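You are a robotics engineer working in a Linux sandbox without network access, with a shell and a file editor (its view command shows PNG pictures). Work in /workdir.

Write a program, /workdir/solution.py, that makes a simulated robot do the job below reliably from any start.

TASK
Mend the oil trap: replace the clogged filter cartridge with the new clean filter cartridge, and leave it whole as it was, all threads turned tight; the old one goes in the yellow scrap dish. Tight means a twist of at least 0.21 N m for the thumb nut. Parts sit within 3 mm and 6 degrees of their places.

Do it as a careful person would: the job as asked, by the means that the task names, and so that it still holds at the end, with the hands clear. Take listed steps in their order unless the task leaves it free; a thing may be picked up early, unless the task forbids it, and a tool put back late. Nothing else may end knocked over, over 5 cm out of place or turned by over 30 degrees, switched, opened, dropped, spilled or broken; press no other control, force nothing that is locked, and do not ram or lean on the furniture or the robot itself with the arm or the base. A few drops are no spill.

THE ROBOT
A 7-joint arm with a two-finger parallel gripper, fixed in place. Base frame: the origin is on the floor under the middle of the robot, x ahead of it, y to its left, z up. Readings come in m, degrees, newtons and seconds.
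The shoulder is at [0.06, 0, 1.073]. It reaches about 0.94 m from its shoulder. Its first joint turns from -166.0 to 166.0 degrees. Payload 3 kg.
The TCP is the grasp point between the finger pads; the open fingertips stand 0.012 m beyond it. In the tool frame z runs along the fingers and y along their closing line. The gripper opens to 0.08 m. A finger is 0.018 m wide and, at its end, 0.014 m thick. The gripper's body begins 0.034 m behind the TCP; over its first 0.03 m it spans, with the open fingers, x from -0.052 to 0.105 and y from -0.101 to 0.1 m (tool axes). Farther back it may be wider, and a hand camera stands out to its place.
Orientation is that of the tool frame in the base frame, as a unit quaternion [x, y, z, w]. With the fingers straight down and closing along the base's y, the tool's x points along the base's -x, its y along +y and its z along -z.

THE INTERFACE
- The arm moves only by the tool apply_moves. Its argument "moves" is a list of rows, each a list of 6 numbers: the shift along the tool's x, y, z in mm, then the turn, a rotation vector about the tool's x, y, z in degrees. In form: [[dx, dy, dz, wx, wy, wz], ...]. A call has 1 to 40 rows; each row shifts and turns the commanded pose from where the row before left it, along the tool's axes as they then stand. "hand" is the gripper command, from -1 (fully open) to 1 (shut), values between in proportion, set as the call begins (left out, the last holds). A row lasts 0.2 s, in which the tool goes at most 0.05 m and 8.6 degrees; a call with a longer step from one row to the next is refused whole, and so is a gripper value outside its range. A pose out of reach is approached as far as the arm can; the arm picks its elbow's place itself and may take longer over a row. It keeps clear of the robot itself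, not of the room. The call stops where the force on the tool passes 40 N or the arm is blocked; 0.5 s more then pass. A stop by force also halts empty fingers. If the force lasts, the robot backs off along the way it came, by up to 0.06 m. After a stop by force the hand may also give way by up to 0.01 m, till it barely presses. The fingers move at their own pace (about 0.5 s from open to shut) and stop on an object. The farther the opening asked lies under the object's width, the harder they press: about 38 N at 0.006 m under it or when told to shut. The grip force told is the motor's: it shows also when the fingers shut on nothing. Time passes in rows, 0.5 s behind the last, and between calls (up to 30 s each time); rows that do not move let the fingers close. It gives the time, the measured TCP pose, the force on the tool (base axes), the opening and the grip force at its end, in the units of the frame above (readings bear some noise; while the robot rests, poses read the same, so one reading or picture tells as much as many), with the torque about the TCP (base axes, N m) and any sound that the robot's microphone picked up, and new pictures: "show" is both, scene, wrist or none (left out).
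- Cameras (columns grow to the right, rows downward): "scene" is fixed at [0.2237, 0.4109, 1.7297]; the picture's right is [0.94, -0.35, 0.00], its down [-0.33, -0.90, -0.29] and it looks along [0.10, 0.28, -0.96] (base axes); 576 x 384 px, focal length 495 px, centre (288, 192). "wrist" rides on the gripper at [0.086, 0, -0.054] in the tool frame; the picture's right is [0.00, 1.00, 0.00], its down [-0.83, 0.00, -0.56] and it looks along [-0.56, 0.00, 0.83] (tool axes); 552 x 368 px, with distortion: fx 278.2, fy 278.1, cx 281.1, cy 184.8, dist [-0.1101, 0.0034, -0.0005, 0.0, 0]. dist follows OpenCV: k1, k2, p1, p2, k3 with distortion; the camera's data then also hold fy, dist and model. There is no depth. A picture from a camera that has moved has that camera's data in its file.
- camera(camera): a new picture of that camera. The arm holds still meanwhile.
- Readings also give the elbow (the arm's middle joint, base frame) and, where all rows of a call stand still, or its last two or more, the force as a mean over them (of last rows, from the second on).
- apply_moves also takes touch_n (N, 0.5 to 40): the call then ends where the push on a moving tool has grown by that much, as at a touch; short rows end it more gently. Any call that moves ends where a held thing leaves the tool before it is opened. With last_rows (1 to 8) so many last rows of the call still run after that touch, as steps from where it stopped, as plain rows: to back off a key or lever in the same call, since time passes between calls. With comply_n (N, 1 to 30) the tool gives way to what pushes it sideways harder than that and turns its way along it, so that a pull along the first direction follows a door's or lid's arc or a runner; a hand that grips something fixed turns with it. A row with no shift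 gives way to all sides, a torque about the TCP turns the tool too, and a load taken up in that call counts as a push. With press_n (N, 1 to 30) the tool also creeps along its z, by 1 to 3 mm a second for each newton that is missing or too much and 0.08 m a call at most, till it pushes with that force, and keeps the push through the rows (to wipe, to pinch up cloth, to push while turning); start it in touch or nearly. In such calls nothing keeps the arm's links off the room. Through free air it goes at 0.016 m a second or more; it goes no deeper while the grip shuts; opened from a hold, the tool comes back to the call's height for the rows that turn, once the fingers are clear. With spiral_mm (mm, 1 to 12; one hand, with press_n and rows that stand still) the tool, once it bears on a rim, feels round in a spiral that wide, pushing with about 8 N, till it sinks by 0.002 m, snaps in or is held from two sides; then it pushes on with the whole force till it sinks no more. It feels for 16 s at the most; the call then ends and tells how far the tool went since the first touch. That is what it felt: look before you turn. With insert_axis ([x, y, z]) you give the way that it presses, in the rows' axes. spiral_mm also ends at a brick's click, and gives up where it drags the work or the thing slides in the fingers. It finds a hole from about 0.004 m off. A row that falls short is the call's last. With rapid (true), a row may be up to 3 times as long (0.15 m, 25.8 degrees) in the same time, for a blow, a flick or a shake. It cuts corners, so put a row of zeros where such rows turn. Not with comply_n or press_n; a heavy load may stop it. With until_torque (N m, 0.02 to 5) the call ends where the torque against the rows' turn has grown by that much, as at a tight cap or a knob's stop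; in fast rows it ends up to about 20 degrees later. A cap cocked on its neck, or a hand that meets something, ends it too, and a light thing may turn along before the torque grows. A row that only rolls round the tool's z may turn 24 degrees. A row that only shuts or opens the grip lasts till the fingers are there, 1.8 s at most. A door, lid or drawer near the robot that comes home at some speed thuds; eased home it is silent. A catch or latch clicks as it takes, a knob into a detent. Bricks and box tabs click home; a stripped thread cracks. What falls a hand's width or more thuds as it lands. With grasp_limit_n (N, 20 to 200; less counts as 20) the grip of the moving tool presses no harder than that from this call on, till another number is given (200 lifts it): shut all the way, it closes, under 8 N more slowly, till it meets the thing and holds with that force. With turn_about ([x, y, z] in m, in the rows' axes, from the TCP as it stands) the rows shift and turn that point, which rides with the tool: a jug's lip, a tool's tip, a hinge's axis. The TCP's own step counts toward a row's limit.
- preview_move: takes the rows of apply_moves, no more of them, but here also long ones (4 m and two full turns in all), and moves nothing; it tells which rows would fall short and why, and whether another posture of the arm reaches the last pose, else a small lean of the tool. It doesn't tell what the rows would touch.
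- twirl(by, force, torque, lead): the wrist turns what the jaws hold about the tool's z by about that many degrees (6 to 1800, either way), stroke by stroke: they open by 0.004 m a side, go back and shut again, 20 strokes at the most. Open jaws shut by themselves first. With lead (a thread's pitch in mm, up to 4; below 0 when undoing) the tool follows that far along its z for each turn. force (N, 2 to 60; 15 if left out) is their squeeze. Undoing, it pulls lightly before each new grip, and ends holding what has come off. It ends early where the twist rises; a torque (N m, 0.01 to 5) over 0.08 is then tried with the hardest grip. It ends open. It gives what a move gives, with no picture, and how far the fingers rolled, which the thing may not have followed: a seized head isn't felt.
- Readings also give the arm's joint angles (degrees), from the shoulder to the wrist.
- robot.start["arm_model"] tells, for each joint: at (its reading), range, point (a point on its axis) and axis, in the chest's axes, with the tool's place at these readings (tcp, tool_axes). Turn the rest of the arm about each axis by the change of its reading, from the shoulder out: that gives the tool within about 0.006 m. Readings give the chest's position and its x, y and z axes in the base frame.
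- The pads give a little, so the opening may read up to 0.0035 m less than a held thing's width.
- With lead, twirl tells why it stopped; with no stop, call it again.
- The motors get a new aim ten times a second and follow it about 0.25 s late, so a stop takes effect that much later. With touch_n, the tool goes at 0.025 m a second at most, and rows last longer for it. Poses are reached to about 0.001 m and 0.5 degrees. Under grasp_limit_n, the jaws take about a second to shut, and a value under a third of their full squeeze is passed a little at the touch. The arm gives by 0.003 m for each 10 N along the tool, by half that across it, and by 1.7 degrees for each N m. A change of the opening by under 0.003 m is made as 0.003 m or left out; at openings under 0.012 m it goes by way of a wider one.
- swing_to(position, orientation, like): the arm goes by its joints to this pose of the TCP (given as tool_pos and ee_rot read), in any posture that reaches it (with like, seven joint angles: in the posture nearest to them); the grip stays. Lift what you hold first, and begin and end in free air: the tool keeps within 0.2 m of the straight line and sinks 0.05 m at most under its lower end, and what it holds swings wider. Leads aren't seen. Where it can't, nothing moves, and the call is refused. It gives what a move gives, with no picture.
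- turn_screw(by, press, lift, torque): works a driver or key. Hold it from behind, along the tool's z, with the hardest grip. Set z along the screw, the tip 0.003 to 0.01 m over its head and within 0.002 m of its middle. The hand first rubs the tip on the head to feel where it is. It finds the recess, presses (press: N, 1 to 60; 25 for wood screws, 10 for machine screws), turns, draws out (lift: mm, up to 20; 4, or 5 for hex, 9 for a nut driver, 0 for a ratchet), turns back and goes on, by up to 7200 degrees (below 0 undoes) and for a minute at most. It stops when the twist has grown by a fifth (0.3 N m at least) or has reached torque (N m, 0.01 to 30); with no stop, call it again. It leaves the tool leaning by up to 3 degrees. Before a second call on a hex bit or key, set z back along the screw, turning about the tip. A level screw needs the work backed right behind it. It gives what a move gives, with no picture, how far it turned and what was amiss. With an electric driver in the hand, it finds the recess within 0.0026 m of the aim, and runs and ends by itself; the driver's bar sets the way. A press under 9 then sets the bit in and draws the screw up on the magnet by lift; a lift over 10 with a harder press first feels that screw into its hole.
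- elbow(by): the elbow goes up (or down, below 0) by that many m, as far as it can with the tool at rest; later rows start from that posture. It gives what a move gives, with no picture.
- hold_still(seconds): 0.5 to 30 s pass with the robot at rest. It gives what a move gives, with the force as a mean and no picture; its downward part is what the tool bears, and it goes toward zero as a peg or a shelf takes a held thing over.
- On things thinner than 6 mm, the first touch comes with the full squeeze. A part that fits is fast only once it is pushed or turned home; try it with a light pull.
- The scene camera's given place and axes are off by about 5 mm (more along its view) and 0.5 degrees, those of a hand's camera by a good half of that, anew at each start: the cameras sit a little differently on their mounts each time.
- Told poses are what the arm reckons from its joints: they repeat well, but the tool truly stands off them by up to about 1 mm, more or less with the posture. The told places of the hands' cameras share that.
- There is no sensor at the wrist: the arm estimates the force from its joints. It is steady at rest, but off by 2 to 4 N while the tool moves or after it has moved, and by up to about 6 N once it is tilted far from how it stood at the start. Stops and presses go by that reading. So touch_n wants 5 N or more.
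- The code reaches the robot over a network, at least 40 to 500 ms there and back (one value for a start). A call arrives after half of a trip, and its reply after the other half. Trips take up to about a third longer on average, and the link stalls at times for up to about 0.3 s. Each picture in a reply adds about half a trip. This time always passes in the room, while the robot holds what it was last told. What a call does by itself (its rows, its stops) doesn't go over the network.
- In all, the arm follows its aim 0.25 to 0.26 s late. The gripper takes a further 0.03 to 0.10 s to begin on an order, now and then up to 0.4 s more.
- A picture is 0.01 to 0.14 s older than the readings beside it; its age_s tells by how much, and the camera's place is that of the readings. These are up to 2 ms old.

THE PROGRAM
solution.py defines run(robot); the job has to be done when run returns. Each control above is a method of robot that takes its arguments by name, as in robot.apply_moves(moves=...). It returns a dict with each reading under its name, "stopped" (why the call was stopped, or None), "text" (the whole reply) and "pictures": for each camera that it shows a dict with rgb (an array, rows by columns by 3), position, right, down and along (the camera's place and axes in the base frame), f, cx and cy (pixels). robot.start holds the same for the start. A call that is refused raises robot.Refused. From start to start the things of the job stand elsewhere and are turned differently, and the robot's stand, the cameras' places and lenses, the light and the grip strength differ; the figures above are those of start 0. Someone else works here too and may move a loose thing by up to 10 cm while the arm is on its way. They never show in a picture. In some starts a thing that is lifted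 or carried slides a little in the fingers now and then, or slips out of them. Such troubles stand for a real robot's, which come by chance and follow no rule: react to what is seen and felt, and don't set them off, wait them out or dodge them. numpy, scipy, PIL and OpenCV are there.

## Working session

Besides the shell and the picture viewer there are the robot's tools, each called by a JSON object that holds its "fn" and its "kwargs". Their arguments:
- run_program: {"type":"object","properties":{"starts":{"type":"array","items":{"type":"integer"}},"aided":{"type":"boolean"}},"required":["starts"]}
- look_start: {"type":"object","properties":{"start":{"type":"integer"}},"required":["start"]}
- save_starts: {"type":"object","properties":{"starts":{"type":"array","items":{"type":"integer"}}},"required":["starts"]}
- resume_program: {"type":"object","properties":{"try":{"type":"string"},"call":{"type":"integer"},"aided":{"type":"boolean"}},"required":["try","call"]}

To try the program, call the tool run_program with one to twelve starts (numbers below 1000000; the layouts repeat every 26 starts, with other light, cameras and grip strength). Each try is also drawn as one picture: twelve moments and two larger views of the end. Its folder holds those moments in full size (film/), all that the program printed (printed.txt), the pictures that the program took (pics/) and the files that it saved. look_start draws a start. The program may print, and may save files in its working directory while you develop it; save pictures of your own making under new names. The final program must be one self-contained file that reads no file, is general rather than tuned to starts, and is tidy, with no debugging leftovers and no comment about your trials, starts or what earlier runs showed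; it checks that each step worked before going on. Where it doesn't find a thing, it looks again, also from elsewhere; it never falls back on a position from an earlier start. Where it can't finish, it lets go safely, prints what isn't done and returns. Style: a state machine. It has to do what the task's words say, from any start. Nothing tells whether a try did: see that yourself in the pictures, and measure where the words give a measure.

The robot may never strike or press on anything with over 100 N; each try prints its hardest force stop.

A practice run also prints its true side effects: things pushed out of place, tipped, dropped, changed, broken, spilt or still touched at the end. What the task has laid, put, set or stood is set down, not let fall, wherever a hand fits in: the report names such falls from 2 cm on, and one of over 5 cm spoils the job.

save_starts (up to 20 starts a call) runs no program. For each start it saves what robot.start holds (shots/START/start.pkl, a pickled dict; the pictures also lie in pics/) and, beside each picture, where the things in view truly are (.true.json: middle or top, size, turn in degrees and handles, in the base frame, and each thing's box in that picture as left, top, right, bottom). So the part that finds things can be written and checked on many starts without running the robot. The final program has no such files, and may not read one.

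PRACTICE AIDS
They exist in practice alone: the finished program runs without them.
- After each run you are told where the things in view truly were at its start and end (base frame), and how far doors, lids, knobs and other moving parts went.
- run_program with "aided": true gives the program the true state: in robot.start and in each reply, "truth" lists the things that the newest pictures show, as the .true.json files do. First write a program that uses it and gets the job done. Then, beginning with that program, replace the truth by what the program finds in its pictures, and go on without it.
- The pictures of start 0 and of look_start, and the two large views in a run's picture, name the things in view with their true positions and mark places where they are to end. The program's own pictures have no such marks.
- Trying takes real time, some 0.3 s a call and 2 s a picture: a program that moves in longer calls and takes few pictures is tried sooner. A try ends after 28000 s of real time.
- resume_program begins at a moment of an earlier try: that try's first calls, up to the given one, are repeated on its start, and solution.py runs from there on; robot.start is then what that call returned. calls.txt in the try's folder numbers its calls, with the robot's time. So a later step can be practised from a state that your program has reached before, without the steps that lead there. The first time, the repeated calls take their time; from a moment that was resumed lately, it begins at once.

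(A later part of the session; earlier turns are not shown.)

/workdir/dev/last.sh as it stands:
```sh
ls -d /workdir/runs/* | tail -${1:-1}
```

```bash
cd /workdir
cat > dev/lib.py <<'E'
import numpy as np, pickle, cv2, time
from scipy.spatial.transform import Rotation as Rot
np.set_printoptions(precision=4, suppress=True, linewidth=160)
UP=np.array([0,0,1.])
def rot(axis,d): return Rot.from_euler(axis,d,degrees=True).as_matrix()
def wrap(a,period=360.): return (a+period/2)%period-period/2
def tool_axes(h,pitch=0.):
    "h: way the camera looks; pitch>0 raises the camera"
    return rot('z',h)@np.diag([-1.,1,-1])@rot('y',pitch)
class Arm:
    def __init__(s,robot):
        s.r=robot; s.last=robot.start; s.note(robot.start); s.sh=np.array([0.06,0,1.073])
    def note(s,o):
        if 'tool_pos' in o: s.last=o
        if 'truth' in o: s.rawtruth=o['truth']
        return o
    @property
    def p(s): return np.array(s.last['tool_pos'])
    @property
    def R(s): return Rot.from_quat(s.last['ee_rot']).as_matrix()
    def az(s,p): return np.degrees(np.arctan2(p[1]-s.sh[1],p[0]-s.sh[0]))
    @property
    def h(s):
        y=s.R[:,1]; h=np.degrees(np.arctan2(-y[0],y[1]))
        guess=s.az(s.p)-s.last['joint angles'][6]
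        return guess+wrap(h-guess)
    @property
    def pitch(s):
        R=tool_axes(s.h).T@s.R
        return np.degrees(np.arctan2(R[0,2],R[2,2]))
    def rows(s,p,h,pitch,step=0.04,astep=8):
        p0,R,h0,t0=s.p,s.R,s.h,s.pitch
        n=max(1,int(np.ceil(max(np.linalg.norm(p-p0)/step,np.hypot(h-h0,pitch-t0)/astep))))
        out=[]
        for i in range(1,n+1):
            R1=tool_axes(h0+(h-h0)*i/n,t0+(pitch-t0)*i/n)
            out.append([float(x) for x in (*(R.T@(p-p0)/n*1000),*Rot.from_matrix(R.T@R1).as_rotvec(degrees=True))])
            R=R1
        return out
    def go(s,p,h=None,pitch=0.,step=0.04,astep=7.5,**kw):
        h=s.h if h is None else h; p=np.array(p,float)
        rows=s.rows(p,h,pitch,step,astep)
        while rows:
            o=s.note(s.r.apply_moves(moves=rows[:40],**kw)); rows=rows[40:]
            if o['stopped']: break
        if not kw and (o['stopped'] or np.linalg.norm(s.p-p)>0.005): raise RuntimeError(o['text'])
        return o
    def err(s,p,h,pitch=0):
        return np.r_[(s.p-p)*1000, Rot.from_matrix(s.R@tool_axes(h,pitch).T).as_rotvec(degrees=True)].round(2)
    def cmd(s,w): return float(np.clip(1-w/0.04,-1,1))
    def hand(s,w,n=1,**kw):
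        return s.note(s.r.apply_moves(moves=[[0]*6]*n,hand=s.cmd(w),**kw))
    def pic(s,cam='wrist',name=None):
        o=s.note(s.r.camera(camera=cam)); P=o['pictures'][cam]
        if name: pickle.dump(dict(P,tool_pos=s.p,R=s.R,truth=o.get('truth'),width=s.last['width']),open(name+'.pkl','wb'))
        return P
    def show(s,tag='',q=False):
        o=s.last
        print(tag,'t',o['time_s'],'p',s.p,'h %.1f'%s.h,'F',o['wrist_force'],'M',o['moment'],'w',o['width'],'g',o['grip_force'],o['joint angles'] if q else '',(o['stopped'] or '')[:70])
def things(a,name):
    return [t for t in a.rawtruth if t['name']==name]
def tprint(a,*names):
    for t in a.rawtruth:
        if t['name'] in names: print('   T',t['name'],t.get('centre'),'yaw',t.get('yaw'),'tilt',t.get('tilt'),t.get('foot_top_z'))
def extra(o):
    std=('time_s','tool_pos','ee_rot','wrist_force','moment','width','grip_force','joint angles','elbow','chest position','chest axes',"joints allow a turn about the tool's z of")
    return [l for l in o['text'].split('\n') if l.split(':')[0] not in std]
E
cat > solution.py <<'E'
import sys,time; sys.path.insert(0,'/workdir/dev')
from lib import *
def run(robot):
    a=Arm(robot); t0=time.time()
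    nuts=[np.array(t['centre']) for t in things(a,'thumb nut')]
    n=nuts[0]; az=a.az(n)
    for p,h in (([0.3,0.5,0.95],az),([0.4,0.65,0.93],az+90),([n[0],n[1],0.88],az-75)):
        p=np.array(p); a.go(p,h); print('go',a.err(p,h))
        a.hand(0.08,n=2); print(' wait',a.err(p,h))
        for i in range(4):
            a.go(p,h); print(' corr',a.err(p,h))
    h=az-75
    a.hand(0.04); p=np.array([n[0],n[1],0.8465]); a.go(p,h,step=0.01);print(a.err(p,h)); a.go(p,h); print(a.err(p,h)); a.show(q=True)
    for i in range(12):
        dz=-1.25*24/360
        o=a.note(robot.apply_moves(moves=[[0]*6]+[[0,0,dz,0,0,-24]]*10,hand=a.cmd(0.022))); a.show('turn',True)
        if i>=7:
            a.note(robot.apply_moves(moves=[[0,0,-1.5,0,0,0],[0]*6,[0]*6])); a.show('  pull'); 
            a.pic(); tprint(a,'thumb nut','oil trap base')
            if a.last['wrist_force'][2]>-2: break
            a.note(robot.apply_moves(moves=[[0,0,1.5,0,0,0]]))
        o=a.note(robot.apply_moves(moves=[[0]*6]+[[0,0,0,0,0,24]]*10,hand=a.cmd(0.037))); a.show('back',True)
    print(time.time()-t0)
    a.pic(); tprint(a,'thumb nut','oil trap base')
E
```

```text
(no output)
```

{"fn": "run_program", "kwargs": {"starts": [3], "aided": true}}

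```text
start 3: the program ran to its end; ended at 83 s after 44 calls; force stops 0; side effects: trap nut0 is still touched; picture: runs/009_start3/film.png
truly, at the start (base frame, m): oil trap base middle [0.285, 0.557, 0.787], turned -1.0 degrees; clean filter cartridge middle [0.468, 0.573, 0.753], turned 62.0 degrees; trap bowl middle [0.285, 0.557, 0.788], turned -1.0 degrees; clamp bar middle [0.285, 0.557, 0.827], turned -1.0 degrees; thumb nut middle [0.229, 0.558, 0.84], turned -1.0 degrees; thumb nut middle [0.341, 0.556, 0.84], turned -1.0 degrees; clogged filter cartridge middle [0.285, 0.557, 0.78], turned -1.0 degrees; yellow scrap dish top [0.18, 0.689, 0.732], turned 2.0 degrees
truly, at the end (base frame, m): oil trap base middle [0.285, 0.557, 0.787], turned -1.0 degrees; clean filter cartridge middle [0.468, 0.573, 0.753], turned 62.0 degrees; trap bowl middle [0.285, 0.557, 0.788], turned -1.0 degrees; clamp bar middle [0.285, 0.557, 0.827], turned -1.0 degrees; thumb nut middle [0.229, 0.558, 0.849], turned 4.0 degrees; thumb nut middle [0.341, 0.556, 0.84], turned -1.0 degrees; clogged filter cartridge middle [0.285, 0.557, 0.78], turned -1.0 degrees; yellow scrap dish top [0.18, 0.69, 0.732], turned 2.0 degrees; scrap dish middle [0.18, 0.69, 0.74], turned 2.0 degrees; parts board middle [0.372, 0.615, 0.727], turned 2.0 degrees; purple face towel middle [-0.076, 0.7, 0.743], its own corners [[-0.154, 0.628, 0.728], [0.003, 0.622, 0.739], [-0.005, 0.764, 0.753], [-0.132, 0.716, 0.763]], 29% lying open; white towel dish middle [-0.075, 0.7, 0.74], turned 0.0 degrees; oil trap leaflet middle [0.323, 0.915, 0.853], turned 2.0 degrees
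.0, 12.8, 35.6, 66.5] 
turn t 49.0 p [0.229  0.5578 0.8514] h 238.3 F [0.0, -0.9, -0.5] M [0.13, -0.1, 0.16] w 0.0281 g 34.1 [46.7, 27.7, 26.4, 119.6, -20.6, 37.1, -151.2] 
back t 52.0 p [0.2299 0.5586 0.8512] h -2.5 F [0.0, 0.3, 0.5] M [0.21, -0.2, 0.02] w 0.037 g 0.1 [88.8, 25.9, -15.7, 119.8, 11.8, 35.9, 67.5] 
turn t 55.0 p [0.229  0.5577 0.8517] h 238.5 F [-1.8, -1.9, -1.7] M [0.07, -0.07, -0.12] w 0.027 g 26.7 [47.0, 27.6, 26.1, 119.5, -19.9, 37.2, -151.9] 
back t 58.0 p [0.2291 0.5578 0.852 ] h -2.5 F [-0.4, 0.6, -0.1] M [0.19, -0.21, -0.02] w 0.037 g 0.1 [89.2, 25.7, -16.1, 119.9, 12.0, 36.0, 67.4] 
turn t 61.0 p [0.2292 0.5581 0.8532] h 238.3 F [0.1, 0.0, -1.5] M [0.11, -0.15, 0.0] w 0.0275 g 33.6 [47.2, 27.3, 25.9, 119.6, -19.5, 37.2, -152.0] 
back t 64.0 p [0.2291 0.5582 0.8534] h -2.4 F [-1.6, -0.1, 0.0] M [0.19, -0.3, 0.11] w 0.0375 g 0.1 [89.9, 25.7, -16.7, 119.8, 12.0, 36.3, 67.4] 
turn t 67.0 p [0.229  0.5579 0.8544] h 238.2 F [2.0, -0.9, -0.9] M [0.26, 0.0, 0.03] w 0.0281 g 34.8 [46.7, 27.2, 26.4, 119.7, -19.5, 37.2, -151.8] 
back t 70.1 p [0.2302 0.5584 0.8544] h -2.6 F [0.6, -0.5, -0.1] M [0.26, -0.05, 0.07] w 0.037 g 0.1 [89.9, 25.5, -16.8, 119.9, 12.3, 36.2, 67.3] 
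turn t 73.1 p [0.2291 0.5577 0.8551] h 238.6 F [-1.0, -2.6, 0.7] M [0.1, -0.25, 0.06] w 0.0265 g 20.4 [46.5, 27.2, 26.7, 119.6, -20.2, 37.4, -151.7] 
  pull t 74.3 p [0.2291 0.5577 0.8551] h 238.2 F [0.5, 0.5, -3.1] M [0.12, -0.29, 0.11] w 0.0265 g 19.7  
   T oil trap base [0.285, 0.557, 0.787] yaw -1.0 tilt 0 [0.728, 0.845]
   T thumb nut [0.229, 0.558, 0.847] yaw 124.0 tilt 0 [0.84, 0.855]
   T thumb nut [0.341, 0.556, 0.84] yaw -1.0 tilt 0 [0.833, 0.848]
back t 78.2 p [0.2294 0.5577 0.8554] h -2.3 F [0.4, 0.4, -1.2] M [0.27, -0.1, 0.14] w 0.0375 g 0.0 [89.9, 25.4, -16.7, 120.0, 12.1, 36.3, 67.1] 
turn t 81.2 p [0.2288 0.5583 0.8563] h 238.4 F [-0.5, -0.4, 0.0] M [0.21, -0.06, 0.16] w 0.0278 g 34.6 [46.5, 27.0, 26.7, 119.8, -19.7, 37.2, -151.9] 
  pull t 82.4 p [0.2291 0.5581 0.8578] h 238.2 F [-1.2, 0.5, 0.0] M [0.11, -0.16, 0.1] w 0.0278 g 34.4  
   T oil trap base [0.285, 0.557, 0.787] yaw -1.0 tilt 0 [0.728, 0.845]
   T thumb nut [0.229, 0.558, 0.849] yaw 4.0 tilt 0 [0.842, 0.857]
   T thumb nut [0.341, 0.556, 0.84] yaw -1.0 tilt 0 [0.833, 0.848]
123.20598888397217
   T oil trap base [0.285, 0.557, 0.787] yaw -1.0 tilt 0 [0.728, 0.845]
   T thumb nut [0.229, 0.558, 0.849] yaw 4.0 tilt 0 [0.842, 0.857]
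   T thumb nut [0.341, 0.556, 0.84] yaw -1.0 tilt 0 [0.833, 0.848]
```

```bash
cd /workdir && head -40 $(dev/last.sh)/printed.txt | cut -c1-200
```

```text
go [-0.1   0.5   0.2   0.    0.    0.34]
 wait [-0.3   0.    0.3   0.16 -0.02  0.02]
 corr [ 0.5  -0.6  -0.9   0.16 -0.02  0.02]
 corr [-0.3  -0.1   0.2   0.16 -0.02  0.02]
 corr [ 0.5   0.7   0.2  -0.37  0.3   0.02]
 corr [-0.3   0.    0.3   0.07 -0.09  0.02]
go [ 0.8   0.1   0.6  -0.15 -0.21  0.05]
 wait [ 0.3   0.1  -0.8  -0.15 -0.21  0.05]
 corr [-0.3  -0.6   0.4  -0.15 -0.21  0.05]
 corr [0.5  0.1  0.3  0.26 0.19 0.05]
 corr [ 0.1   0.6  -0.2  -0.03 -0.23 -0.06]
 corr [-0.1  -0.3   0.2  -0.03  0.58 -0.06]
go [ 0.5   0.7  -2.   -0.01 -0.34 -0.21]
 wait [ 0.4   0.5  -1.9  -0.01 -0.34 -0.1 ]
 corr [-0.4  -0.1   0.2  -0.01 -0.34 -0.1 ]
 corr [-0.3  -0.1   0.1   0.01  0.46 -0.1 ]
 corr [ 0.5   0.3  -0.2  -0.   -0.11  0.25]
 corr [-0.2  -0.5   0.3   0.11 -0.    0.25]
[-0.4  -0.1  -0.7   0.    0.    0.25]
[ 0.5   0.8   0.6  -0.   -0.11 -0.21]
 t 26.2 p [0.2295 0.5588 0.8471] h -2.1 F [0.0, -0.1, 0.2] M [0.2, -0.23, 0.02] w 0.04 g 0.0 [90.7, 26.6, -17.4, 119.8, 13.3, 35.4, 66.2] 
turn t 29.9 p [0.2296 0.5578 0.8474] h 238.2 F [-0.2, 0.3, -2.1] M [0.14, -0.12, 0.22] w 0.0281 g 33.9 [46.9, 28.1, 26.0, 119.6, -20.4, 36.5, -151.2] 
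back t 33.7 p [0.2293 0.5581 0.8486] h -1.8 F [-0.3, 1.4, -0.5] M [-0.07, -0.21, 0.05] w 0.0373 g 0.1 [89.4, 26.1, -16.1, 119.9, 12.4, 35.5, 66.5] 
turn t 36.8 p [0.2295 0.5581 0.8492] h 238.3 F [0.1, -0.2, -0.3] M [0.03, -0.23, 0.12] w 0.027 g 27.3 [46.0, 28.2, 27.1, 119.3, -21.1, 37.2, -150.9] 
back t 39.9 p [0.2295 0.5583 0.8487] h -2.3 F [-0.3, 0.9, 1.3] M [0.02, -0.2, 0.05] w 0.037 g 0.0 [90.0, 26.2, -16.7, 119.9, 12.3, 35.5, 67.1] 
turn t 42.8 p [0.2293 0.5579 0.8497] h 238.0 F [-0.6, 1.0, -0.8] M [0.0, -0.13, 0.05] w 0.0275 g 30.7 [45.9, 28.0, 27.2, 119.6, -21.1, 36.9, -150.6] 
back t 45.8 p [0.2294 0.5582 0.8498] h -2.2 F [0.6, 0.2, -0.5] M [0.09, 0.06, 0.09] w 0.0375 g 0.0 [89.9, 26.0, -16.7, 120.0, 12.8, 35.6, 66.5] 
turn t 49.0 p [0.229  0.5578 0.8514] h 238.3 F [0.0, -0.9, -0.5] M [0.13, -0.1, 0.16] w 0.0281 g 34.1 [46.7, 27.7, 26.4, 119.6, -20.6, 37.1, -151.2] 
back t 52.0 p [0.2299 0.5586 0.8512] h -2.5 F [0.0, 0.3, 0.5] M [0.21, -0.2, 0.02] w 0.037 g 0.1 [88.8, 25.9, -15.7, 119.8, 11.8, 35.9, 67.5] 
turn t 55.0 p [0.229  0.5577 0.8517] h 238.5 F [-1.8, -1.9, -1.7] M [0.07, -0.07, -0.12] w 0.027 g 26.7 [47.0, 27.6, 26.1, 119.5, -19.9, 37.2, -151.9] 
back t 58.0 p [0.2291 0.5578 0.852 ] h -2.5 F [-0.4, 0.6, -0.1] M [0.19, -0.21, -0.02] w 0.037 g 0.1 [89.2, 25.7, -16.1, 119.9, 12.0, 36.0, 67.4] 
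turn t 61.0 p [0.2292 0.5581 0.8532] h 238.3 F [0.1, 0.0, -1.5] M [0.11, -0.15, 0.0] w 0.0275 g 33.6 [47.2, 27.3, 25.9, 119.6, -19.5, 37.2, -152.0] 
back t 64.0 p [0.2291 0.5582 0.8534] h -2.4 F [-1.6, -0.1, 0.0] M [0.19, -0.3, 0.11] w 0.0375 g 0.1 [89.9, 25.7, -16.7, 119.8, 12.0, 36.3, 67.4] 
turn t 67.0 p [0.229  0.5579 0.8544] h 238.2 F [2.0, -0.9, -0.9] M [0.26, 0.0, 0.03] w 0.0281 g 34.8 [46.7, 27.2, 26.4, 119.7, -19.5, 37.2, -151.8] 
back t 70.1 p [0.2302 0.5584 0.8544] h -2.6 F [0.6, -0.5, -0.1] M [0.26, -0.05, 0.07] w 0.037 g 0.1 [89.9, 25.5, -16.8, 119.9, 12.3, 36.2, 67.3] 
turn t 73.1 p [0.2291 0.5577 0.8551] h 238.6 F [-1.0, -2.6, 0.7] M [0.1, -0.25, 0.06] w 0.0265 g 20.4 [46.5, 27.2, 26.7, 119.6, -20.2, 37.4, -151.7] 
  pull t 74.3 p [0.2291 0.5577 0.8551] h 238.2 F [0.5, 0.5, -3.1] M [0.12, -0.29, 0.11] w 0.0265 g 19.7  
   T oil trap base [0.285, 0.557, 0.787] yaw -1.0 tilt 0 [0.728, 0.845]
   T thumb nut [0.229, 0.558, 0.847] yaw 124.0 tilt 0 [0.84, 0.855]
   T thumb nut [0.341, 0.556, 0.84] yaw -1.0 tilt 0 [0.833, 0.848]
```

```bash
cd /workdir
python3 - <<'E'
import re
s=open('dev/lib.py').read()
s=s.replace("s.sh=np.array([0.06,0,1.073])","s.sh=np.array([0.06,0,1.073]); s.sync()\n    def sync(s): s.c=(s.p,s.h,s.pitch); s.cR=s.R")
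s=s.replace("p0,R,h0,t0=s.p,s.R,s.h,s.pitch","(p0,h0,t0),R=s.c,s.cR")
s=s.replace("""        h=s.h if h is None else h; p=np.array(p,float)
        rows=s.rows(p,h,pitch,step,astep)
""","""        h=s.c[1] if h is None else h; p=np.array(p,float)
        rows=s.rows(p,h,pitch,step,astep)
        if 'hand' in kw: rows=[[0]*6]+rows
        rows+=[[0]*6]*still
""").replace("astep=7.5,**kw","astep=7.5,still=0,**kw")
s=s.replace("        if not kw and (o['stopped']","        s.c=(p,h,pitch); s.cR=tool_axes(h,pitch)\n        if o['stopped'] or 'press_n' in kw: s.sync()\n        if not kw and (o['stopped']")
s=s.replace("    def err(s","    def up(s,dz,**kw): return s.go(s.c[0]+[0,0,dz],s.c[1],s.c[2],**kw)\n    def to_z(s,z,**kw): return s.up(z-s.c[0][2],**kw)\n    def err(s")
open('dev/lib.py','w').write(s)
E
cat > solution.py <<'E'
import sys,time; sys.path.insert(0,'/workdir/dev')
from lib import *
def run(robot):
    a=Arm(robot); t0=time.time()
    base=things(a,'oil trap base')[0]
    c=np.array(base['centre']); yaw=base['yaw']
    nuts=[np.array(t['centre']) for t in things(a,'thumb nut')]
    H=yaw+90
    def views(p,name,z,hs=(0,-70,70)):
        for h in hs:
            a.go([p[0],p[1],z],H+h,hand=-1); a.pic(name=f'{name}_{h}'); print(name,a.err(*a.c))
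    def put(xy,z,w,h):
        a.to_z(max(a.p[2],0.90)); a.go([xy[0],xy[1],a.c[0][2]],h); a.to_z(z+0.008); 
        o=a.to_z(z-0.006,step=0.002,touch_n=5); a.show('down')
        a.hand(w); a.to_z(0.90)
    a.go([c[0],c[1],0.93],H)
    views(c,'whole',0.89)
    for k,n in enumerate(nuts):
        az=a.az(n)
        a.go([n[0],n[1],0.88],az-75,hand=a.cmd(0.04))
        a.to_z(0.8455,step=0.01)
        for i in range(12):
            a.go(a.c[0]+[0,0,1.25e-3*240/360],az+165,astep=24.01,hand=a.cmd(0.022))
            if i>=7:
                z0=a.p[2]; a.up(0.003,still=2,step=0.003,touch_n=30) if 0 else a.up(0.003,still=2,grasp_limit_n=200)
                a.show('  pull'); print(a.p[2]-z0)
                if a.p[2]-z0>0.002: break
                a.up(-0.003,grasp_limit_n=200)
            a.go(a.c[0],az-75,astep=24.01,hand=a.cmd(0.037))
        a.up(0.015,step=0.005); a.go(a.c[0],H); a.pic(name=f'nutheld{k}'); tprint(a,'thumb nut'); a.show()
        put((0.42+0.06*k,0.49),0.728+0.0125,0.05,H)
        a.to_z(0.78); a.pic(name=f'nutpark{k}'); tprint(a,'thumb nut'); a.to_z(0.9)
    views(c,'nonuts',0.89)
    c=np.array(things(a,'clamp bar')[0]['centre']); y=things(a,'clamp bar')[0]['yaw']
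    a.go([c[0],c[1],0.88],y+180,hand=a.cmd(0.045)); a.to_z(0.8345,step=0.01); a.hand(0.019); a.show('bar'); a.pic(name='bargrip')
    a.up(0.03,step=0.005); a.show('bar up'); a.pic(name='barheld'); tprint(a,'clamp bar')
    put((0.47,0.68),0.728+0.0135,0.05,y+180)
    views((0.47,0.68),'barpark',0.82,(0,))
    a.to_z(0.92); a.go([c[0],c[1],0.92]); views(c,'bowl',0.88)
    a.go([c[0],c[1],0.88],y+40); a.to_z(0.812,step=0.01); a.hand(0,grasp_limit_n=20); a.show('bowl'); a.pic(name='bowlgrip')
    a.up(0.01,step=0.002); a.show('bowl up'); a.up(0.09,step=0.02);  a.pic(name='bowlheld'); tprint(a,'trap bowl','clogged filter cartridge','oil trap base')
    put((0.16,0.495),0.728+0.057,0.08,H+90)
    views((0.16,0.495),'bowlpark',0.87,(0,60))
    a.to_z(0.92); a.go([c[0],c[1],0.92]); views(c,'old',0.87)
    a.go([c[0],c[1],0.87],y+40,hand=a.cmd(0.06)); a.to_z(0.797,step=0.01); a.hand(0); a.show('old'); a.pic(name='oldgrip')
    for i in range(5):
        a.up(0.003,step=0.002,grasp_limit_n=20); a.show('old up')
    a.to_z(0.91,step=0.02);  a.pic(name='oldheld'); tprint(a,'trap bowl','clogged filter cartridge','oil trap base')
    d=things(a,'yellow scrap dish')[0]['top']
    put(d,0.732+0.042,0.06,H)
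    views(d,'dish',0.86,(0,))
    a.to_z(0.92); a.go([c[0],c[1],0.92]); views(c,'empty',0.87)
    tprint(a,'trap bowl','clogged filter cartridge','oil trap base','clamp bar','thumb nut')
    print(time.time()-t0)
E
```

```text
(no output)
```

{"fn": "run_program", "kwargs": {"starts": [3], "aided": true}}

```text
start 3: the program ran to its end; ended at 304 s after 163 calls; force stops 0; side effects: none; picture: runs/010_start3/film.png
truly, at the start (base frame, m): oil trap base middle [0.285, 0.557, 0.787], turned -1.0 degrees; clean filter cartridge middle [0.468, 0.573, 0.753], turned 62.0 degrees; trap bowl middle [0.285, 0.557, 0.788], turned -1.0 degrees; clamp bar middle [0.285, 0.557, 0.827], turned -1.0 degrees; thumb nut middle [0.229, 0.558, 0.84], turned -1.0 degrees; thumb nut middle [0.341, 0.556, 0.84], turned -1.0 degrees; clogged filter cartridge middle [0.285, 0.557, 0.78], turned -1.0 degrees; yellow scrap dish top [0.18, 0.689, 0.732], turned 2.0 degrees
truly, at the end (base frame, m): oil trap base middle [0.284, 0.557, 0.787], turned -1.0 degrees; clean filter cartridge middle [0.468, 0.573, 0.753], turned 63.0 degrees; trap bowl middle [0.161, 0.497, 0.761], turned 139.0 degrees; clamp bar middle [0.47, 0.68, 0.734], turned -1.0 degrees; thumb nut middle [0.42, 0.489, 0.735], turned 82.0 degrees; thumb nut middle [0.479, 0.491, 0.735], turned 98.0 degrees; clogged filter cartridge middle [0.18, 0.69, 0.757], turned 48.0 degrees; yellow scrap dish top [0.18, 0.69, 0.732], turned 2.0 degrees; parts board middle [0.372, 0.615, 0.727], turned 2.0 degrees; scrap dish middle [0.18, 0.69, 0.74], turned 2.0 degrees; oil trap leaflet middle [0.323, 0.915, 0.853], turned 2.0 degrees; purple face towel middle [-0.076, 0.7, 0.743], its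 own corners [[-0.154, 0.628, 0.728], [0.003, 0.622, 0.739], [-0.005, 0.764, 0.753], [-0.132, 0.716, 0.763]], 29% lying open; white towel dish middle [-0.075, 0.7, 0.74], turned 0.0 degrees; yellow toner plug middle [0.684, 0.642, 0.726], turned -180.0 degrees
.2  -3.7   0.07 -0.25 -0.2 ]
bowl t 233.6 p [0.2843 0.5573 0.8088] h 38.8 F [0.7, -0.1, 0.7] M [0.01, -0.14, 0.25] w 0.057 g 17.0  
bowl up t 235.5 p [0.2844 0.5571 0.8187] h 38.8 F [0.2, 0.4, -0.8] M [0.02, -0.16, -0.07] w 0.057 g 17.4  
   T oil trap base [0.284, 0.557, 0.787] yaw -1.0 tilt 0 [0.728, 0.845]
   T trap bowl [0.284, 0.556, 0.889] yaw -1.0 tilt 0 [0.855, 0.922]
   T clogged filter cartridge [0.284, 0.557, 0.78] yaw -1.0 tilt 0 [0.755, 0.805]
down t 245.5 p [0.1604 0.4957 0.7819] h 178.9 F [1.1, 0.5, 0.8] M [0.12, -0.14, 0.16] w 0.057 g 17.6  stopped in row 7: the force on the tool changed by as much as was aske
bowlpark [-0.1   0.    0.2   0.16  0.16 -0.21]
bowlpark [-0.6  -0.2   0.5   0.03  0.11  0.04]
old [ 0.1   0.2   0.1   0.08  0.24 -0.13]
old [-0.6   0.1  -0.4   0.09  0.13  0.11]
old [ 0.3  -0.1  -0.1   0.    0.    0.13]
old t 274.9 p [0.2839 0.557  0.7971] h 39.2 F [0.5, -0.1, -0.1] M [0.23, -0.14, 0.09] w 0.0373 g 17.0  
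old up t 276.0 p [0.2839 0.5568 0.7991] h 39.2 F [0.8, 0.1, -2.3] M [0.2, -0.1, -0.01] w 0.0373 g 17.7  
old up t 277.0 p [0.2839 0.5569 0.8022] h 39.2 F [1.3, -1.1, -2.8] M [0.23, -0.11, 0.0] w 0.0373 g 17.0  
old up t 277.9 p [0.2839 0.5567 0.8051] h 39.2 F [1.0, 0.3, -2.2] M [0.11, -0.21, 0.0] w 0.0373 g 17.3  
old up t 279.1 p [0.2838 0.5568 0.8082] h 39.2 F [1.1, -1.0, -1.3] M [0.24, -0.24, -0.05] w 0.0373 g 17.4  
old up t 280.1 p [0.2839 0.5569 0.8116] h 39.2 F [1.2, 0.3, -1.3] M [0.07, -0.18, 0.03] w 0.0373 g 17.8  
   T oil trap base [0.284, 0.557, 0.787] yaw -1.0 tilt 0 [0.728, 0.845]
   T trap bowl [0.161, 0.497, 0.761] yaw 139.0 tilt 0 [0.728, 0.794]
   T clogged filter cartridge [0.284, 0.556, 0.893] yaw -2.0 tilt 0 [0.868, 0.918]
down t 288.3 p [0.18  0.69  0.774] h 88.7 F [-0.2, -0.3, 0.5] M [0.08, -0.16, 0.12] w 0.0373 g 17.2  stopped in row 8: the force on the tool changed by as much as was aske
dish [-0.5  -0.4   0.6   0.08 -0.24  0.19]
empty [ 0.4   0.5   0.2  -0.   -0.16  0.11]
empty [ 0.3   0.7   0.1   0.02 -0.11  0.  ]
empty [ 0.    0.7   0.1  -0.06 -0.34  0.85]
   T oil trap base [0.284, 0.557, 0.787] yaw -1.0 tilt 0 [0.728, 0.845]
   T trap bowl [0.161, 0.497, 0.761] yaw 139.0 tilt 0 [0.728, 0.794]
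   T clamp bar [0.47, 0.68, 0.734] yaw -1.0 tilt 0 [0.728, 0.74]
   T thumb nut [0.42, 0.489, 0.735] yaw 82.0 tilt 0 [0.728, 0.743]
   T thumb nut [0.479, 0.491, 0.735] yaw 98.0 tilt 0 [0.728, 0.743]
   T clogged filter cartridge [0.18, 0.69, 0.757] yaw 48.0 tilt 0 [0.732, 0.782]
415.17747163772583
```

```bash
cd /workdir && head -62 $(dev/last.sh)/printed.txt | cut -c1-160
```

```text
whole [ 0.5  -0.2   0.3  -0.08  0.08  0.03]
whole [ 0.4  -0.2   0.7  -0.11 -0.02  0.  ]
whole [ 0.1   0.3   0.6   0.05 -0.36  0.15]
  pull t 64.9 p [0.2289 0.5574 0.8536] h 238.2 F [-1.0, -0.6, -6.9] M [0.09, -0.07, 0.01] w 0.0278 g 34.2  
0.0010999999999999899
  pull t 72.9 p [0.2282 0.5575 0.8543] h 238.3 F [-1.5, -0.7, -7.7] M [0.2, 0.07, 0.05] w 0.0265 g 20.6  
0.0006999999999999229
  pull t 81.9 p [0.2287 0.5575 0.8582] h 238.3 F [-2.1, -0.3, 1.0] M [0.06, -0.13, -0.13] w 0.0281 g 34.4  
0.0032999999999999696
   T thumb nut [0.229, 0.557, 0.867] yaw 83.0 tilt 0 [0.86, 0.875]
   T thumb nut [0.34, 0.557, 0.84] yaw 2.0 tilt 0 [0.833, 0.848]
 t 87.8 p [0.229  0.5582 0.8734] h 89.2 F [-0.4, 0.0, 0.5] M [0.25, -0.19, 0.19] w 0.0281 g 34.7  
down t 93.9 p [0.4206 0.4899 0.7416] h 88.9 F [-0.9, -0.1, 1.0] M [0.11, -0.19, 0.25] w 0.0281 g 33.9  stopped in row 7: the force on the tool changed by as muc
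   T thumb nut [0.42, 0.489, 0.735] yaw 82.0 tilt 0 [0.728, 0.743]
   T thumb nut [0.34, 0.557, 0.84] yaw 2.0 tilt 0 [0.833, 0.848]
  pull t 150.9 p [0.3399 0.5553 0.8545] h 228.7 F [1.4, 0.7, -6.3] M [0.3, -0.32, 0.17] w 0.0265 g 21.0  
0.0008000000000000229
  pull t 159.0 p [0.3402 0.556  0.8554] h 228.7 F [3.1, 0.6, -4.3] M [0.2, -0.21, -0.04] w 0.0281 g 34.3  
0.0009000000000000119
  pull t 167.0 p [0.34   0.5557 0.8589] h 228.7 F [0.9, 0.7, 1.0] M [0.23, -0.09, -0.03] w 0.0278 g 34.6  
0.0026000000000000467
   T thumb nut [0.42, 0.489, 0.735] yaw 82.0 tilt 0 [0.728, 0.743]
   T thumb nut [0.34, 0.557, 0.867] yaw 98.0 tilt 0 [0.859, 0.875]
 t 172.9 p [0.3401 0.5557 0.8743] h 89.4 F [-0.2, 0.7, 0.0] M [0.08, -0.18, -0.06] w 0.0278 g 34.3  
down t 178.6 p [0.4793 0.4895 0.7426] h 89.0 F [0.4, -0.4, -0.2] M [0.18, -0.26, 0.21] w 0.0278 g 34.3  stopped in row 7: the force on the tool changed by as mu
   T thumb nut [0.42, 0.489, 0.735] yaw 82.0 tilt 0 [0.728, 0.743]
   T thumb nut [0.479, 0.491, 0.735] yaw 98.0 tilt 0 [0.728, 0.743]
nonuts [-0.9  -0.8  -0.4   0.08  0.08  0.03]
nonuts [-0.9  -0.4   0.    0.24 -0.08 -0.24]
nonuts [-0.6  -0.1  -0.4   0.15  0.2   0.27]
bar t 197.6 p [0.2837 0.5564 0.8343] h 179.0 F [0.5, -0.4, -0.5] M [0.24, -0.04, 0.11] w 0.0251 g 34.3  
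bar up t 199.7 p [0.2839 0.5569 0.8645] h 179.0 F [0.2, 0.7, -0.1] M [0.04, -0.13, -0.18] w 0.0251 g 34.1  
   T clamp bar [0.285, 0.557, 0.857] yaw -1.0 tilt 0 [0.851, 0.863]
down t 206.9 p [0.4687 0.6806 0.7435] h 179.3 F [-1.7, 1.8, 4.1] M [-0.49, -0.28, -0.26] w 0.0251 g 34.5  stopped in row 7: the force on the tool changed by as 
barpark [ 0.1  -0.4  -2.8   0.4  -0.08 -0.13]
bowl [ 0.3   0.4  -3.7   0.49 -0.    0.03]
bowl [ 0.4   0.1  -3.2   0.34  0.06 -0.36]
bowl [ 0.1  -0.2  -3.7   0.07 -0.25 -0.2 ]
bowl t 233.6 p [0.2843 0.5573 0.8088] h 38.8 F [0.7, -0.1, 0.7] M [0.01, -0.14, 0.25] w 0.057 g 17.0  
bowl up t 235.5 p [0.2844 0.5571 0.8187] h 38.8 F [0.2, 0.4, -0.8] M [0.02, -0.16, -0.07] w 0.057 g 17.4  
   T oil trap base [0.284, 0.557, 0.787] yaw -1.0 tilt 0 [0.728, 0.845]
   T trap bowl [0.284, 0.556, 0.889] yaw -1.0 tilt 0 [0.855, 0.922]
   T clogged filter cartridge [0.284, 0.557, 0.78] yaw -1.0 tilt 0 [0.755, 0.805]
down t 245.5 p [0.1604 0.4957 0.7819] h 178.9 F [1.1, 0.5, 0.8] M [0.12, -0.14, 0.16] w 0.057 g 17.6  stopped in row 7: the force on the tool changed by as much
bowlpark [-0.1   0.    0.2   0.16  0.16 -0.21]
bowlpark [-0.6  -0.2   0.5   0.03  0.11  0.04]
old [ 0.1   0.2   0.1   0.08  0.24 -0.13]
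old [-0.6   0.1  -0.4   0.09  0.13  0.11]
old [ 0.3  -0.1  -0.1   0.    0.    0.13]
old t 274.9 p [0.2839 0.557  0.7971] h 39.2 F [0.5, -0.1, -0.1] M [0.23, -0.14, 0.09] w 0.0373 g 17.0  
old up t 276.0 p [0.2839 0.5568 0.7991] h 39.2 F [0.8, 0.1, -2.3] M [0.2, -0.1, -0.01] w 0.0373 g 17.7  
old up t 277.0 p [0.2839 0.5569 0.8022] h 39.2 F [1.3, -1.1, -2.8] M [0.23, -0.11, 0.0] w 0.0373 g 17.0  
old up t 277.9 p [0.2839 0.5567 0.8051] h 39.2 F [1.0, 0.3, -2.2] M [0.11, -0.21, 0.0] w 0.0373 g 17.3  
old up t 279.1 p [0.2838 0.5568 0.8082] h 39.2 F [1.1, -1.0, -1.3] M [0.24, -0.24, -0.05] w 0.0373 g 17.4  
old up t 280.1 p [0.2839 0.5569 0.8116] h 39.2 F [1.2, 0.3, -1.3] M [0.07, -0.18, 0.03] w 0.0373 g 17.8  
   T oil trap base [0.284, 0.557, 0.787] yaw -1.0 tilt 0 [0.728, 0.845]
   T trap bowl [0.161, 0.497, 0.761] yaw 139.0 tilt 0 [0.728, 0.794]
   T clogged filter cartridge [0.284, 0.556, 0.893] yaw -2.0 tilt 0 [0.868, 0.918]
down t 288.3 p [0.18  0.69  0.774] h 88.7 F [-0.2, -0.3, 0.5] M [0.08, -0.16, 0.12] w 0.0373 g 17.2  stopped in row 8: the force on the tool changed by as much 
dish [-0.5  -0.4   0.6   0.08 -0.24  0.19]
empty [ 0.4   0.5   0.2  -0.   -0.16  0.11]
empty [ 0.3   0.7   0.1   0.02 -0.11  0.  ]
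```

```bash
cd /workdir
cat > dev/pk.py <<'E'
import sys,cv2,numpy as np,pickle
# usage: pk.py out cols scale dir names...   (name@x0,y0,x1,y1)
out,cols,sc,d=sys.argv[1],int(sys.argv[2]),float(sys.argv[3]),sys.argv[4]
ims=[]
for f in sys.argv[5:]:
    crop=None
    if '@' in f: f,c=f.split('@'); crop=[int(x) for x in c.split(',')]
    im=pickle.load(open(f'{d}/{f}.pkl','rb'))['rgb'][:,:,::-1].copy()
    if crop: im=im[crop[1]:crop[3],crop[0]:crop[2]]
    im=cv2.resize(im,None,fx=sc,fy=sc,interpolation=cv2.INTER_CUBIC if sc>1 else cv2.INTER_AREA)
    cv2.putText(im,f,(3,12),0,0.45,(0,0,255),1)
    ims.append(im)
H=max(i.shape[0] for i in ims);W=max(i.shape[1] for i in ims)
ims=[np.pad(i,((0,H-i.shape[0]),(0,W-i.shape[1]),(0,0))) for i in ims]
while len(ims)%cols: ims.append(ims[0]*0)
cv2.imwrite(out,np.vstack([np.hstack(ims[i:i+cols]) for i in range(0,len(ims),cols)]))
E
python3 dev/pk.py /tmp/z.png 3 1 runs/010_start3 nutheld0 nutpark1 nonuts_0 barheld barpark_0 bowl_0 bowlheld bowlpark_0 old_0 oldheld dish_0 empty_0
```

```text
(no output)
```

View /tmp/z.png

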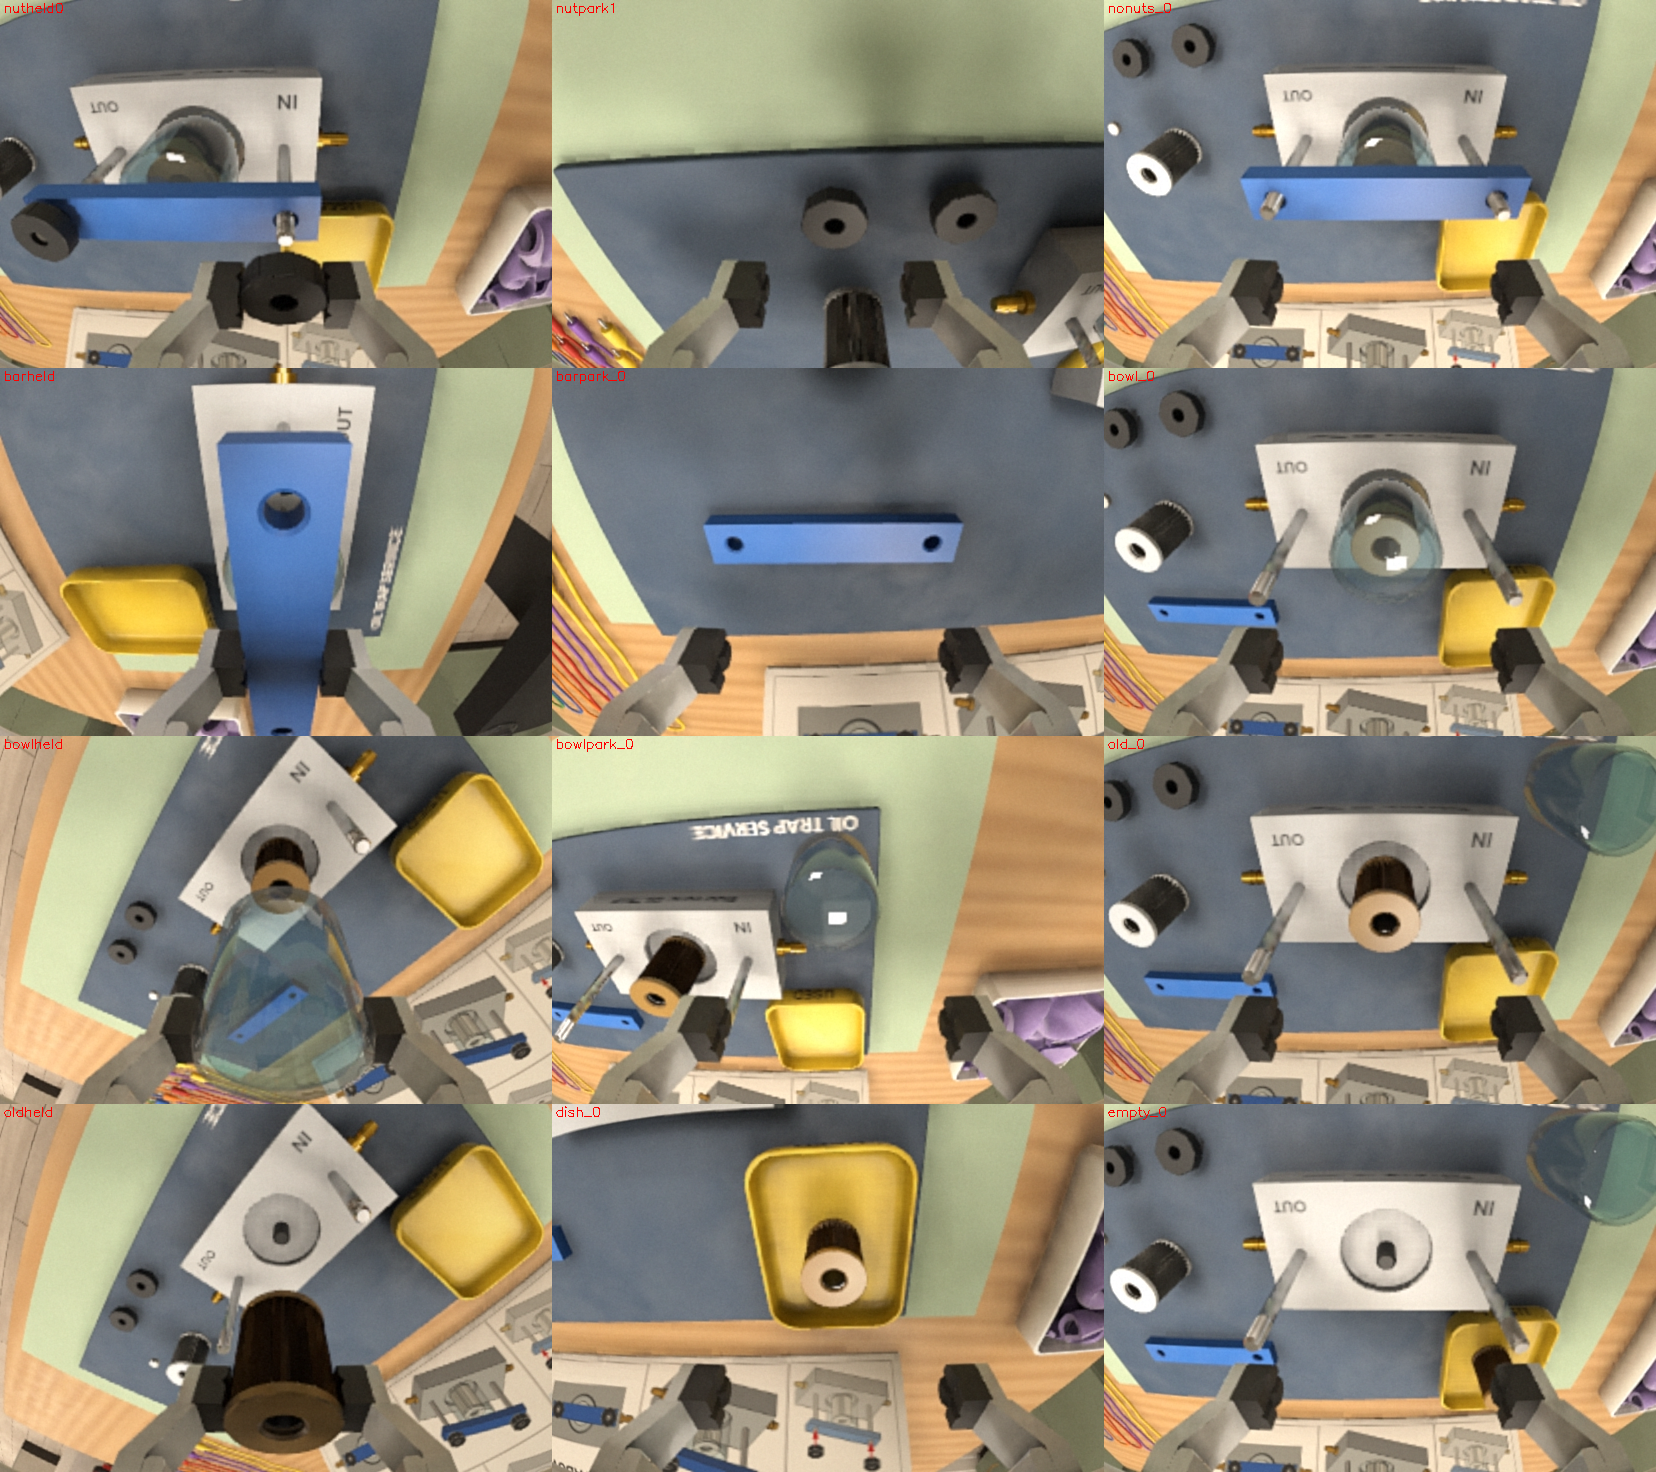

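```bash
cd /workdir && python3 - <<'E'
s=open('dev/lib.py').read()
s=s.replace("        if not kw and (o['stopped']","""        elif 'touch_n' not in kw and np.linalg.norm(s.last['wrist_force'])<3 and np.linalg.norm(s.p-p)>0.0016 and np.linalg.norm(s.p-p)<0.008 and not kw.get('grasp_limit_n'):
            s.c=(s.p,h,pitch); return s.go(p,h,pitch)
        if not kw and (o['stopped']""")
open('dev/lib.py','w').write(s)
E
cat > solution.py <<'E'
import sys,time; sys.path.insert(0,'/workdir/dev')
from lib import *
def run(robot):
    a=Arm(robot); t0=time.time()
    a.pic()
    base=things(a,'oil trap base')[0]
    c=np.array(base['centre']); y=base['yaw']; H=y+90
    def pick(name,z,w,h,i=0,**kw):
        a.pic('scene'); t=np.array(things(a,name)[i]['centre'])
        a.to_z(0.92); a.go([t[0],t[1],0.92],h,hand=a.cmd(w)); a.to_z(z+0.02); a.to_z(z,step=0.01); a.hand(0,**kw); a.show('grip')
    def probe(name,c,h,ztop,zend,offs):
        for dx,dy in offs:
            a.go([c[0]+dx/1000,c[1]+dy/1000,ztop],h,step=0.01)
            a.to_z(zend,step=0.002,touch_n=7); a.show(f'{name} {dx},{dy}'); a.pic(); tprint(a,name)
            if (dx,dy)!=offs[-1]: a.to_z(ztop,step=0.005)
    pick('clean filter cartridge',0.770,0.06,H,grasp_limit_n=25)
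    a.to_z(0.91); a.go([c[0],c[1],0.91],y+40); a.pic(name='newheld'); a.to_z(0.83); a.pic(name='newover')
    probe('clean filter cartridge',c,y+40,0.825,0.790,[(5,0),(0,3.5),(-2.5,0),(0,-1.5),(0,0)])
    a.up(-0.001,press_n=12,still=5); a.show('press'); a.pic(); tprint(a,'clean filter cartridge','oil trap base')
    a.hand(0.06); a.to_z(0.87); a.pic(name='newin')
    pick('trap bowl',0.785,0.08,H+90)
    a.to_z(0.92); a.go([c[0],c[1],0.92],y+40); a.to_z(0.875); a.pic(name='bowlover')
    probe('trap bowl',c,y+40,0.825,0.805,[(5,0),(0,3.5),(-2.5,0),(0,-1.5),(0,0)])
    a.hand(0.08); a.to_z(0.88); a.pic(); tprint(a,'trap bowl','clean filter cartridge','oil trap base')
    c=np.array(things(a,'oil trap base')[0]['centre'])
    pick('clamp bar',0.7415,0.05,y+180,grasp_limit_n=40)
    a.to_z(0.9); a.go([c[0],c[1],0.9],y+180); a.to_z(0.865); a.pic(name='barover')
    probe('clamp bar',c,y+180,0.863,0.829,[(4,0),(0,3),(-2,0),(0,-2),(1,1),(0,0)])
    a.hand(0.05); a.to_z(0.88); a.pic(); tprint(a,'trap bowl','clamp bar','oil trap base')
    print(time.time()-t0)
E
```

```text
(no output)
```

{"fn": "resume_program", "kwargs": {"try": "runs/010_start3", "call": 163, "aided": true}}

```text
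start 3: the program crashed; ended at 398 s after 75 calls; force stops 1, the hardest at 256 N; side effects: trap bowl is still touched; picture: runs/011_start3/film.png
truly, at the start (base frame, m): oil trap base middle [0.285, 0.557, 0.787], turned -1.0 degrees; clean filter cartridge middle [0.468, 0.573, 0.753], turned 62.0 degrees; trap bowl middle [0.285, 0.557, 0.788], turned -1.0 degrees; clamp bar middle [0.285, 0.557, 0.827], turned -1.0 degrees; thumb nut middle [0.229, 0.558, 0.84], turned -1.0 degrees; thumb nut middle [0.341, 0.556, 0.84], turned -1.0 degrees; clogged filter cartridge middle [0.285, 0.557, 0.78], turned -1.0 degrees; yellow scrap dish top [0.18, 0.689, 0.732], turned 2.0 degrees
truly, at the end (base frame, m): oil trap base middle [0.284, 0.557, 0.787], turned -1.0 degrees; clean filter cartridge middle [0.285, 0.555, 0.781], turned 15.0 degrees; trap bowl middle [0.47, 0.679, 0.773], turned 138.0 degrees; clamp bar middle [0.47, 0.68, 0.734], turned -1.0 degrees; thumb nut middle [0.42, 0.489, 0.735], turned 82.0 degrees; thumb nut middle [0.479, 0.491, 0.735], turned 98.0 degrees; clogged filter cartridge middle [0.18, 0.69, 0.757], turned 48.0 degrees; yellow scrap dish top [0.18, 0.69, 0.732], turned 2.0 degrees; parts board middle [0.372, 0.615, 0.727], turned 2.0 degrees; yellow toner plug middle [0.684, 0.642, 0.726], turned -180.0 degrees; yellow toner plug middle [0.705, 0.702, 0.726], turned -180.0 degrees; purple toner plug middle [0.727, 0.642, 0.726], turned -180.0 degrees; oil trap leaflet middle [0.323, 0.915, 0.853], turned 2.0 degrees; purple toner plug middle [0.748, 0.702, 0.726], turned -180.0 degrees; yellow toner lead middle [0.694, 0.844, 0.722]; scrap dish middle [0.18, 0.69, 0.74], turned 2.0 degrees
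.6] M [0.1, -0.02, 0.0] w 0.0567 g 20.4  stopped in row 6: the force on the tool changed by as much as was aske
   T trap bowl [0.284, 0.555, 0.795] yaw -1.0 tilt 1 [0.761, 0.828]
trap bowl 0,0 t 387.5 p [0.2845 0.5568 0.812 ] h 39.2 F [1.5, 0.2, 0.7] M [0.0, -0.17, 0.04] w 0.0567 g 20.8  stopped in row 9: the force on the tool changed by as much as was aske
   T trap bowl [0.284, 0.557, 0.788] yaw -1.0 tilt 0 [0.755, 0.821]
   T oil trap base [0.284, 0.557, 0.787] yaw -1.0 tilt 0 [0.728, 0.845]
   T clean filter cartridge [0.285, 0.555, 0.781] yaw 15.0 tilt 5 [0.755, 0.808]
   T trap bowl [0.291, 0.548, 0.856] yaw -1.0 tilt 0 [0.822, 0.889]
Traceback (most recent call last):
  File "solution.py", line 26, in run
    pick('clamp bar',0.7415,0.05,y+180,grasp_limit_n=40)
    ~~~~^^^^^^^^^^^^^^^^^^^^^^^^^^^^^^^^^^^^^^^^^^^^^^^^
  File "solution.py", line 10, in pick
    a.to_z(0.92); a.go([t[0],t[1],0.92],h,hand=a.cmd(w)); a.to_z(z+0.02); a.to_z(z,step=0.01); a.hand(0,**kw); a.show('grip')
                                                          ~~~~~~^^^^^^^^
  File "/workdir/dev/lib.py", line 56, in to_z
    def to_z(s,z,**kw): return s.up(z-s.c[0][2],**kw)
                               ~~~~^^^^^^^^^^^^^^^^^^
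  File "/workdir/dev/lib.py", line 55, in up
    def up(s,dz,**kw): return s.go(s.c[0]+[0,0,dz],s.c[1],s.c[2],**kw)
                              ~~~~^^^^^^^^^^^^^^^^^^^^^^^^^^^^^^^^^^^^
  File "/workdir/dev/lib.py", line 53, in go
    if not kw and (o['stopped'] or np.linalg.norm(s.p-p)>0.005): raise RuntimeError(o['text'])
                                                                 ^^^^^^^^^^^^^^^^^^^^^^^^^^^^^
RuntimeError: time_s: 397.8
tool_pos: [0.4701, 0.6786, 0.7969]
ee_rot: [1.0, -0.012, -0.003, 0.001]
wrist_force: [1.5, -0.3, -0.4]
moment: [0.16, -0.22, 0.0]
width: 0.0567
grip_force: 22.4
joint angles: [47.9, 72.8, 24.2, 45.4, -25.2, 65.9, -112.1]
elbow: [0.2522, 0.2631, 1.0951]
joints allow a turn about the tool's z of: [240.0, -100.0]
chest position: [-0.0, -0.0001, 1.0731]
chest axes: [[1.0, 0.0, 0.0], [0.0, 1.0, 0.0], [0.0, 0.0, 1.0]]
stops so far: 1, the hardest at 256 N
stopped in row 4: the force on the tool passed its limit at 256 N (the readings are from after the stop); the commanded pose is now the measured one
```

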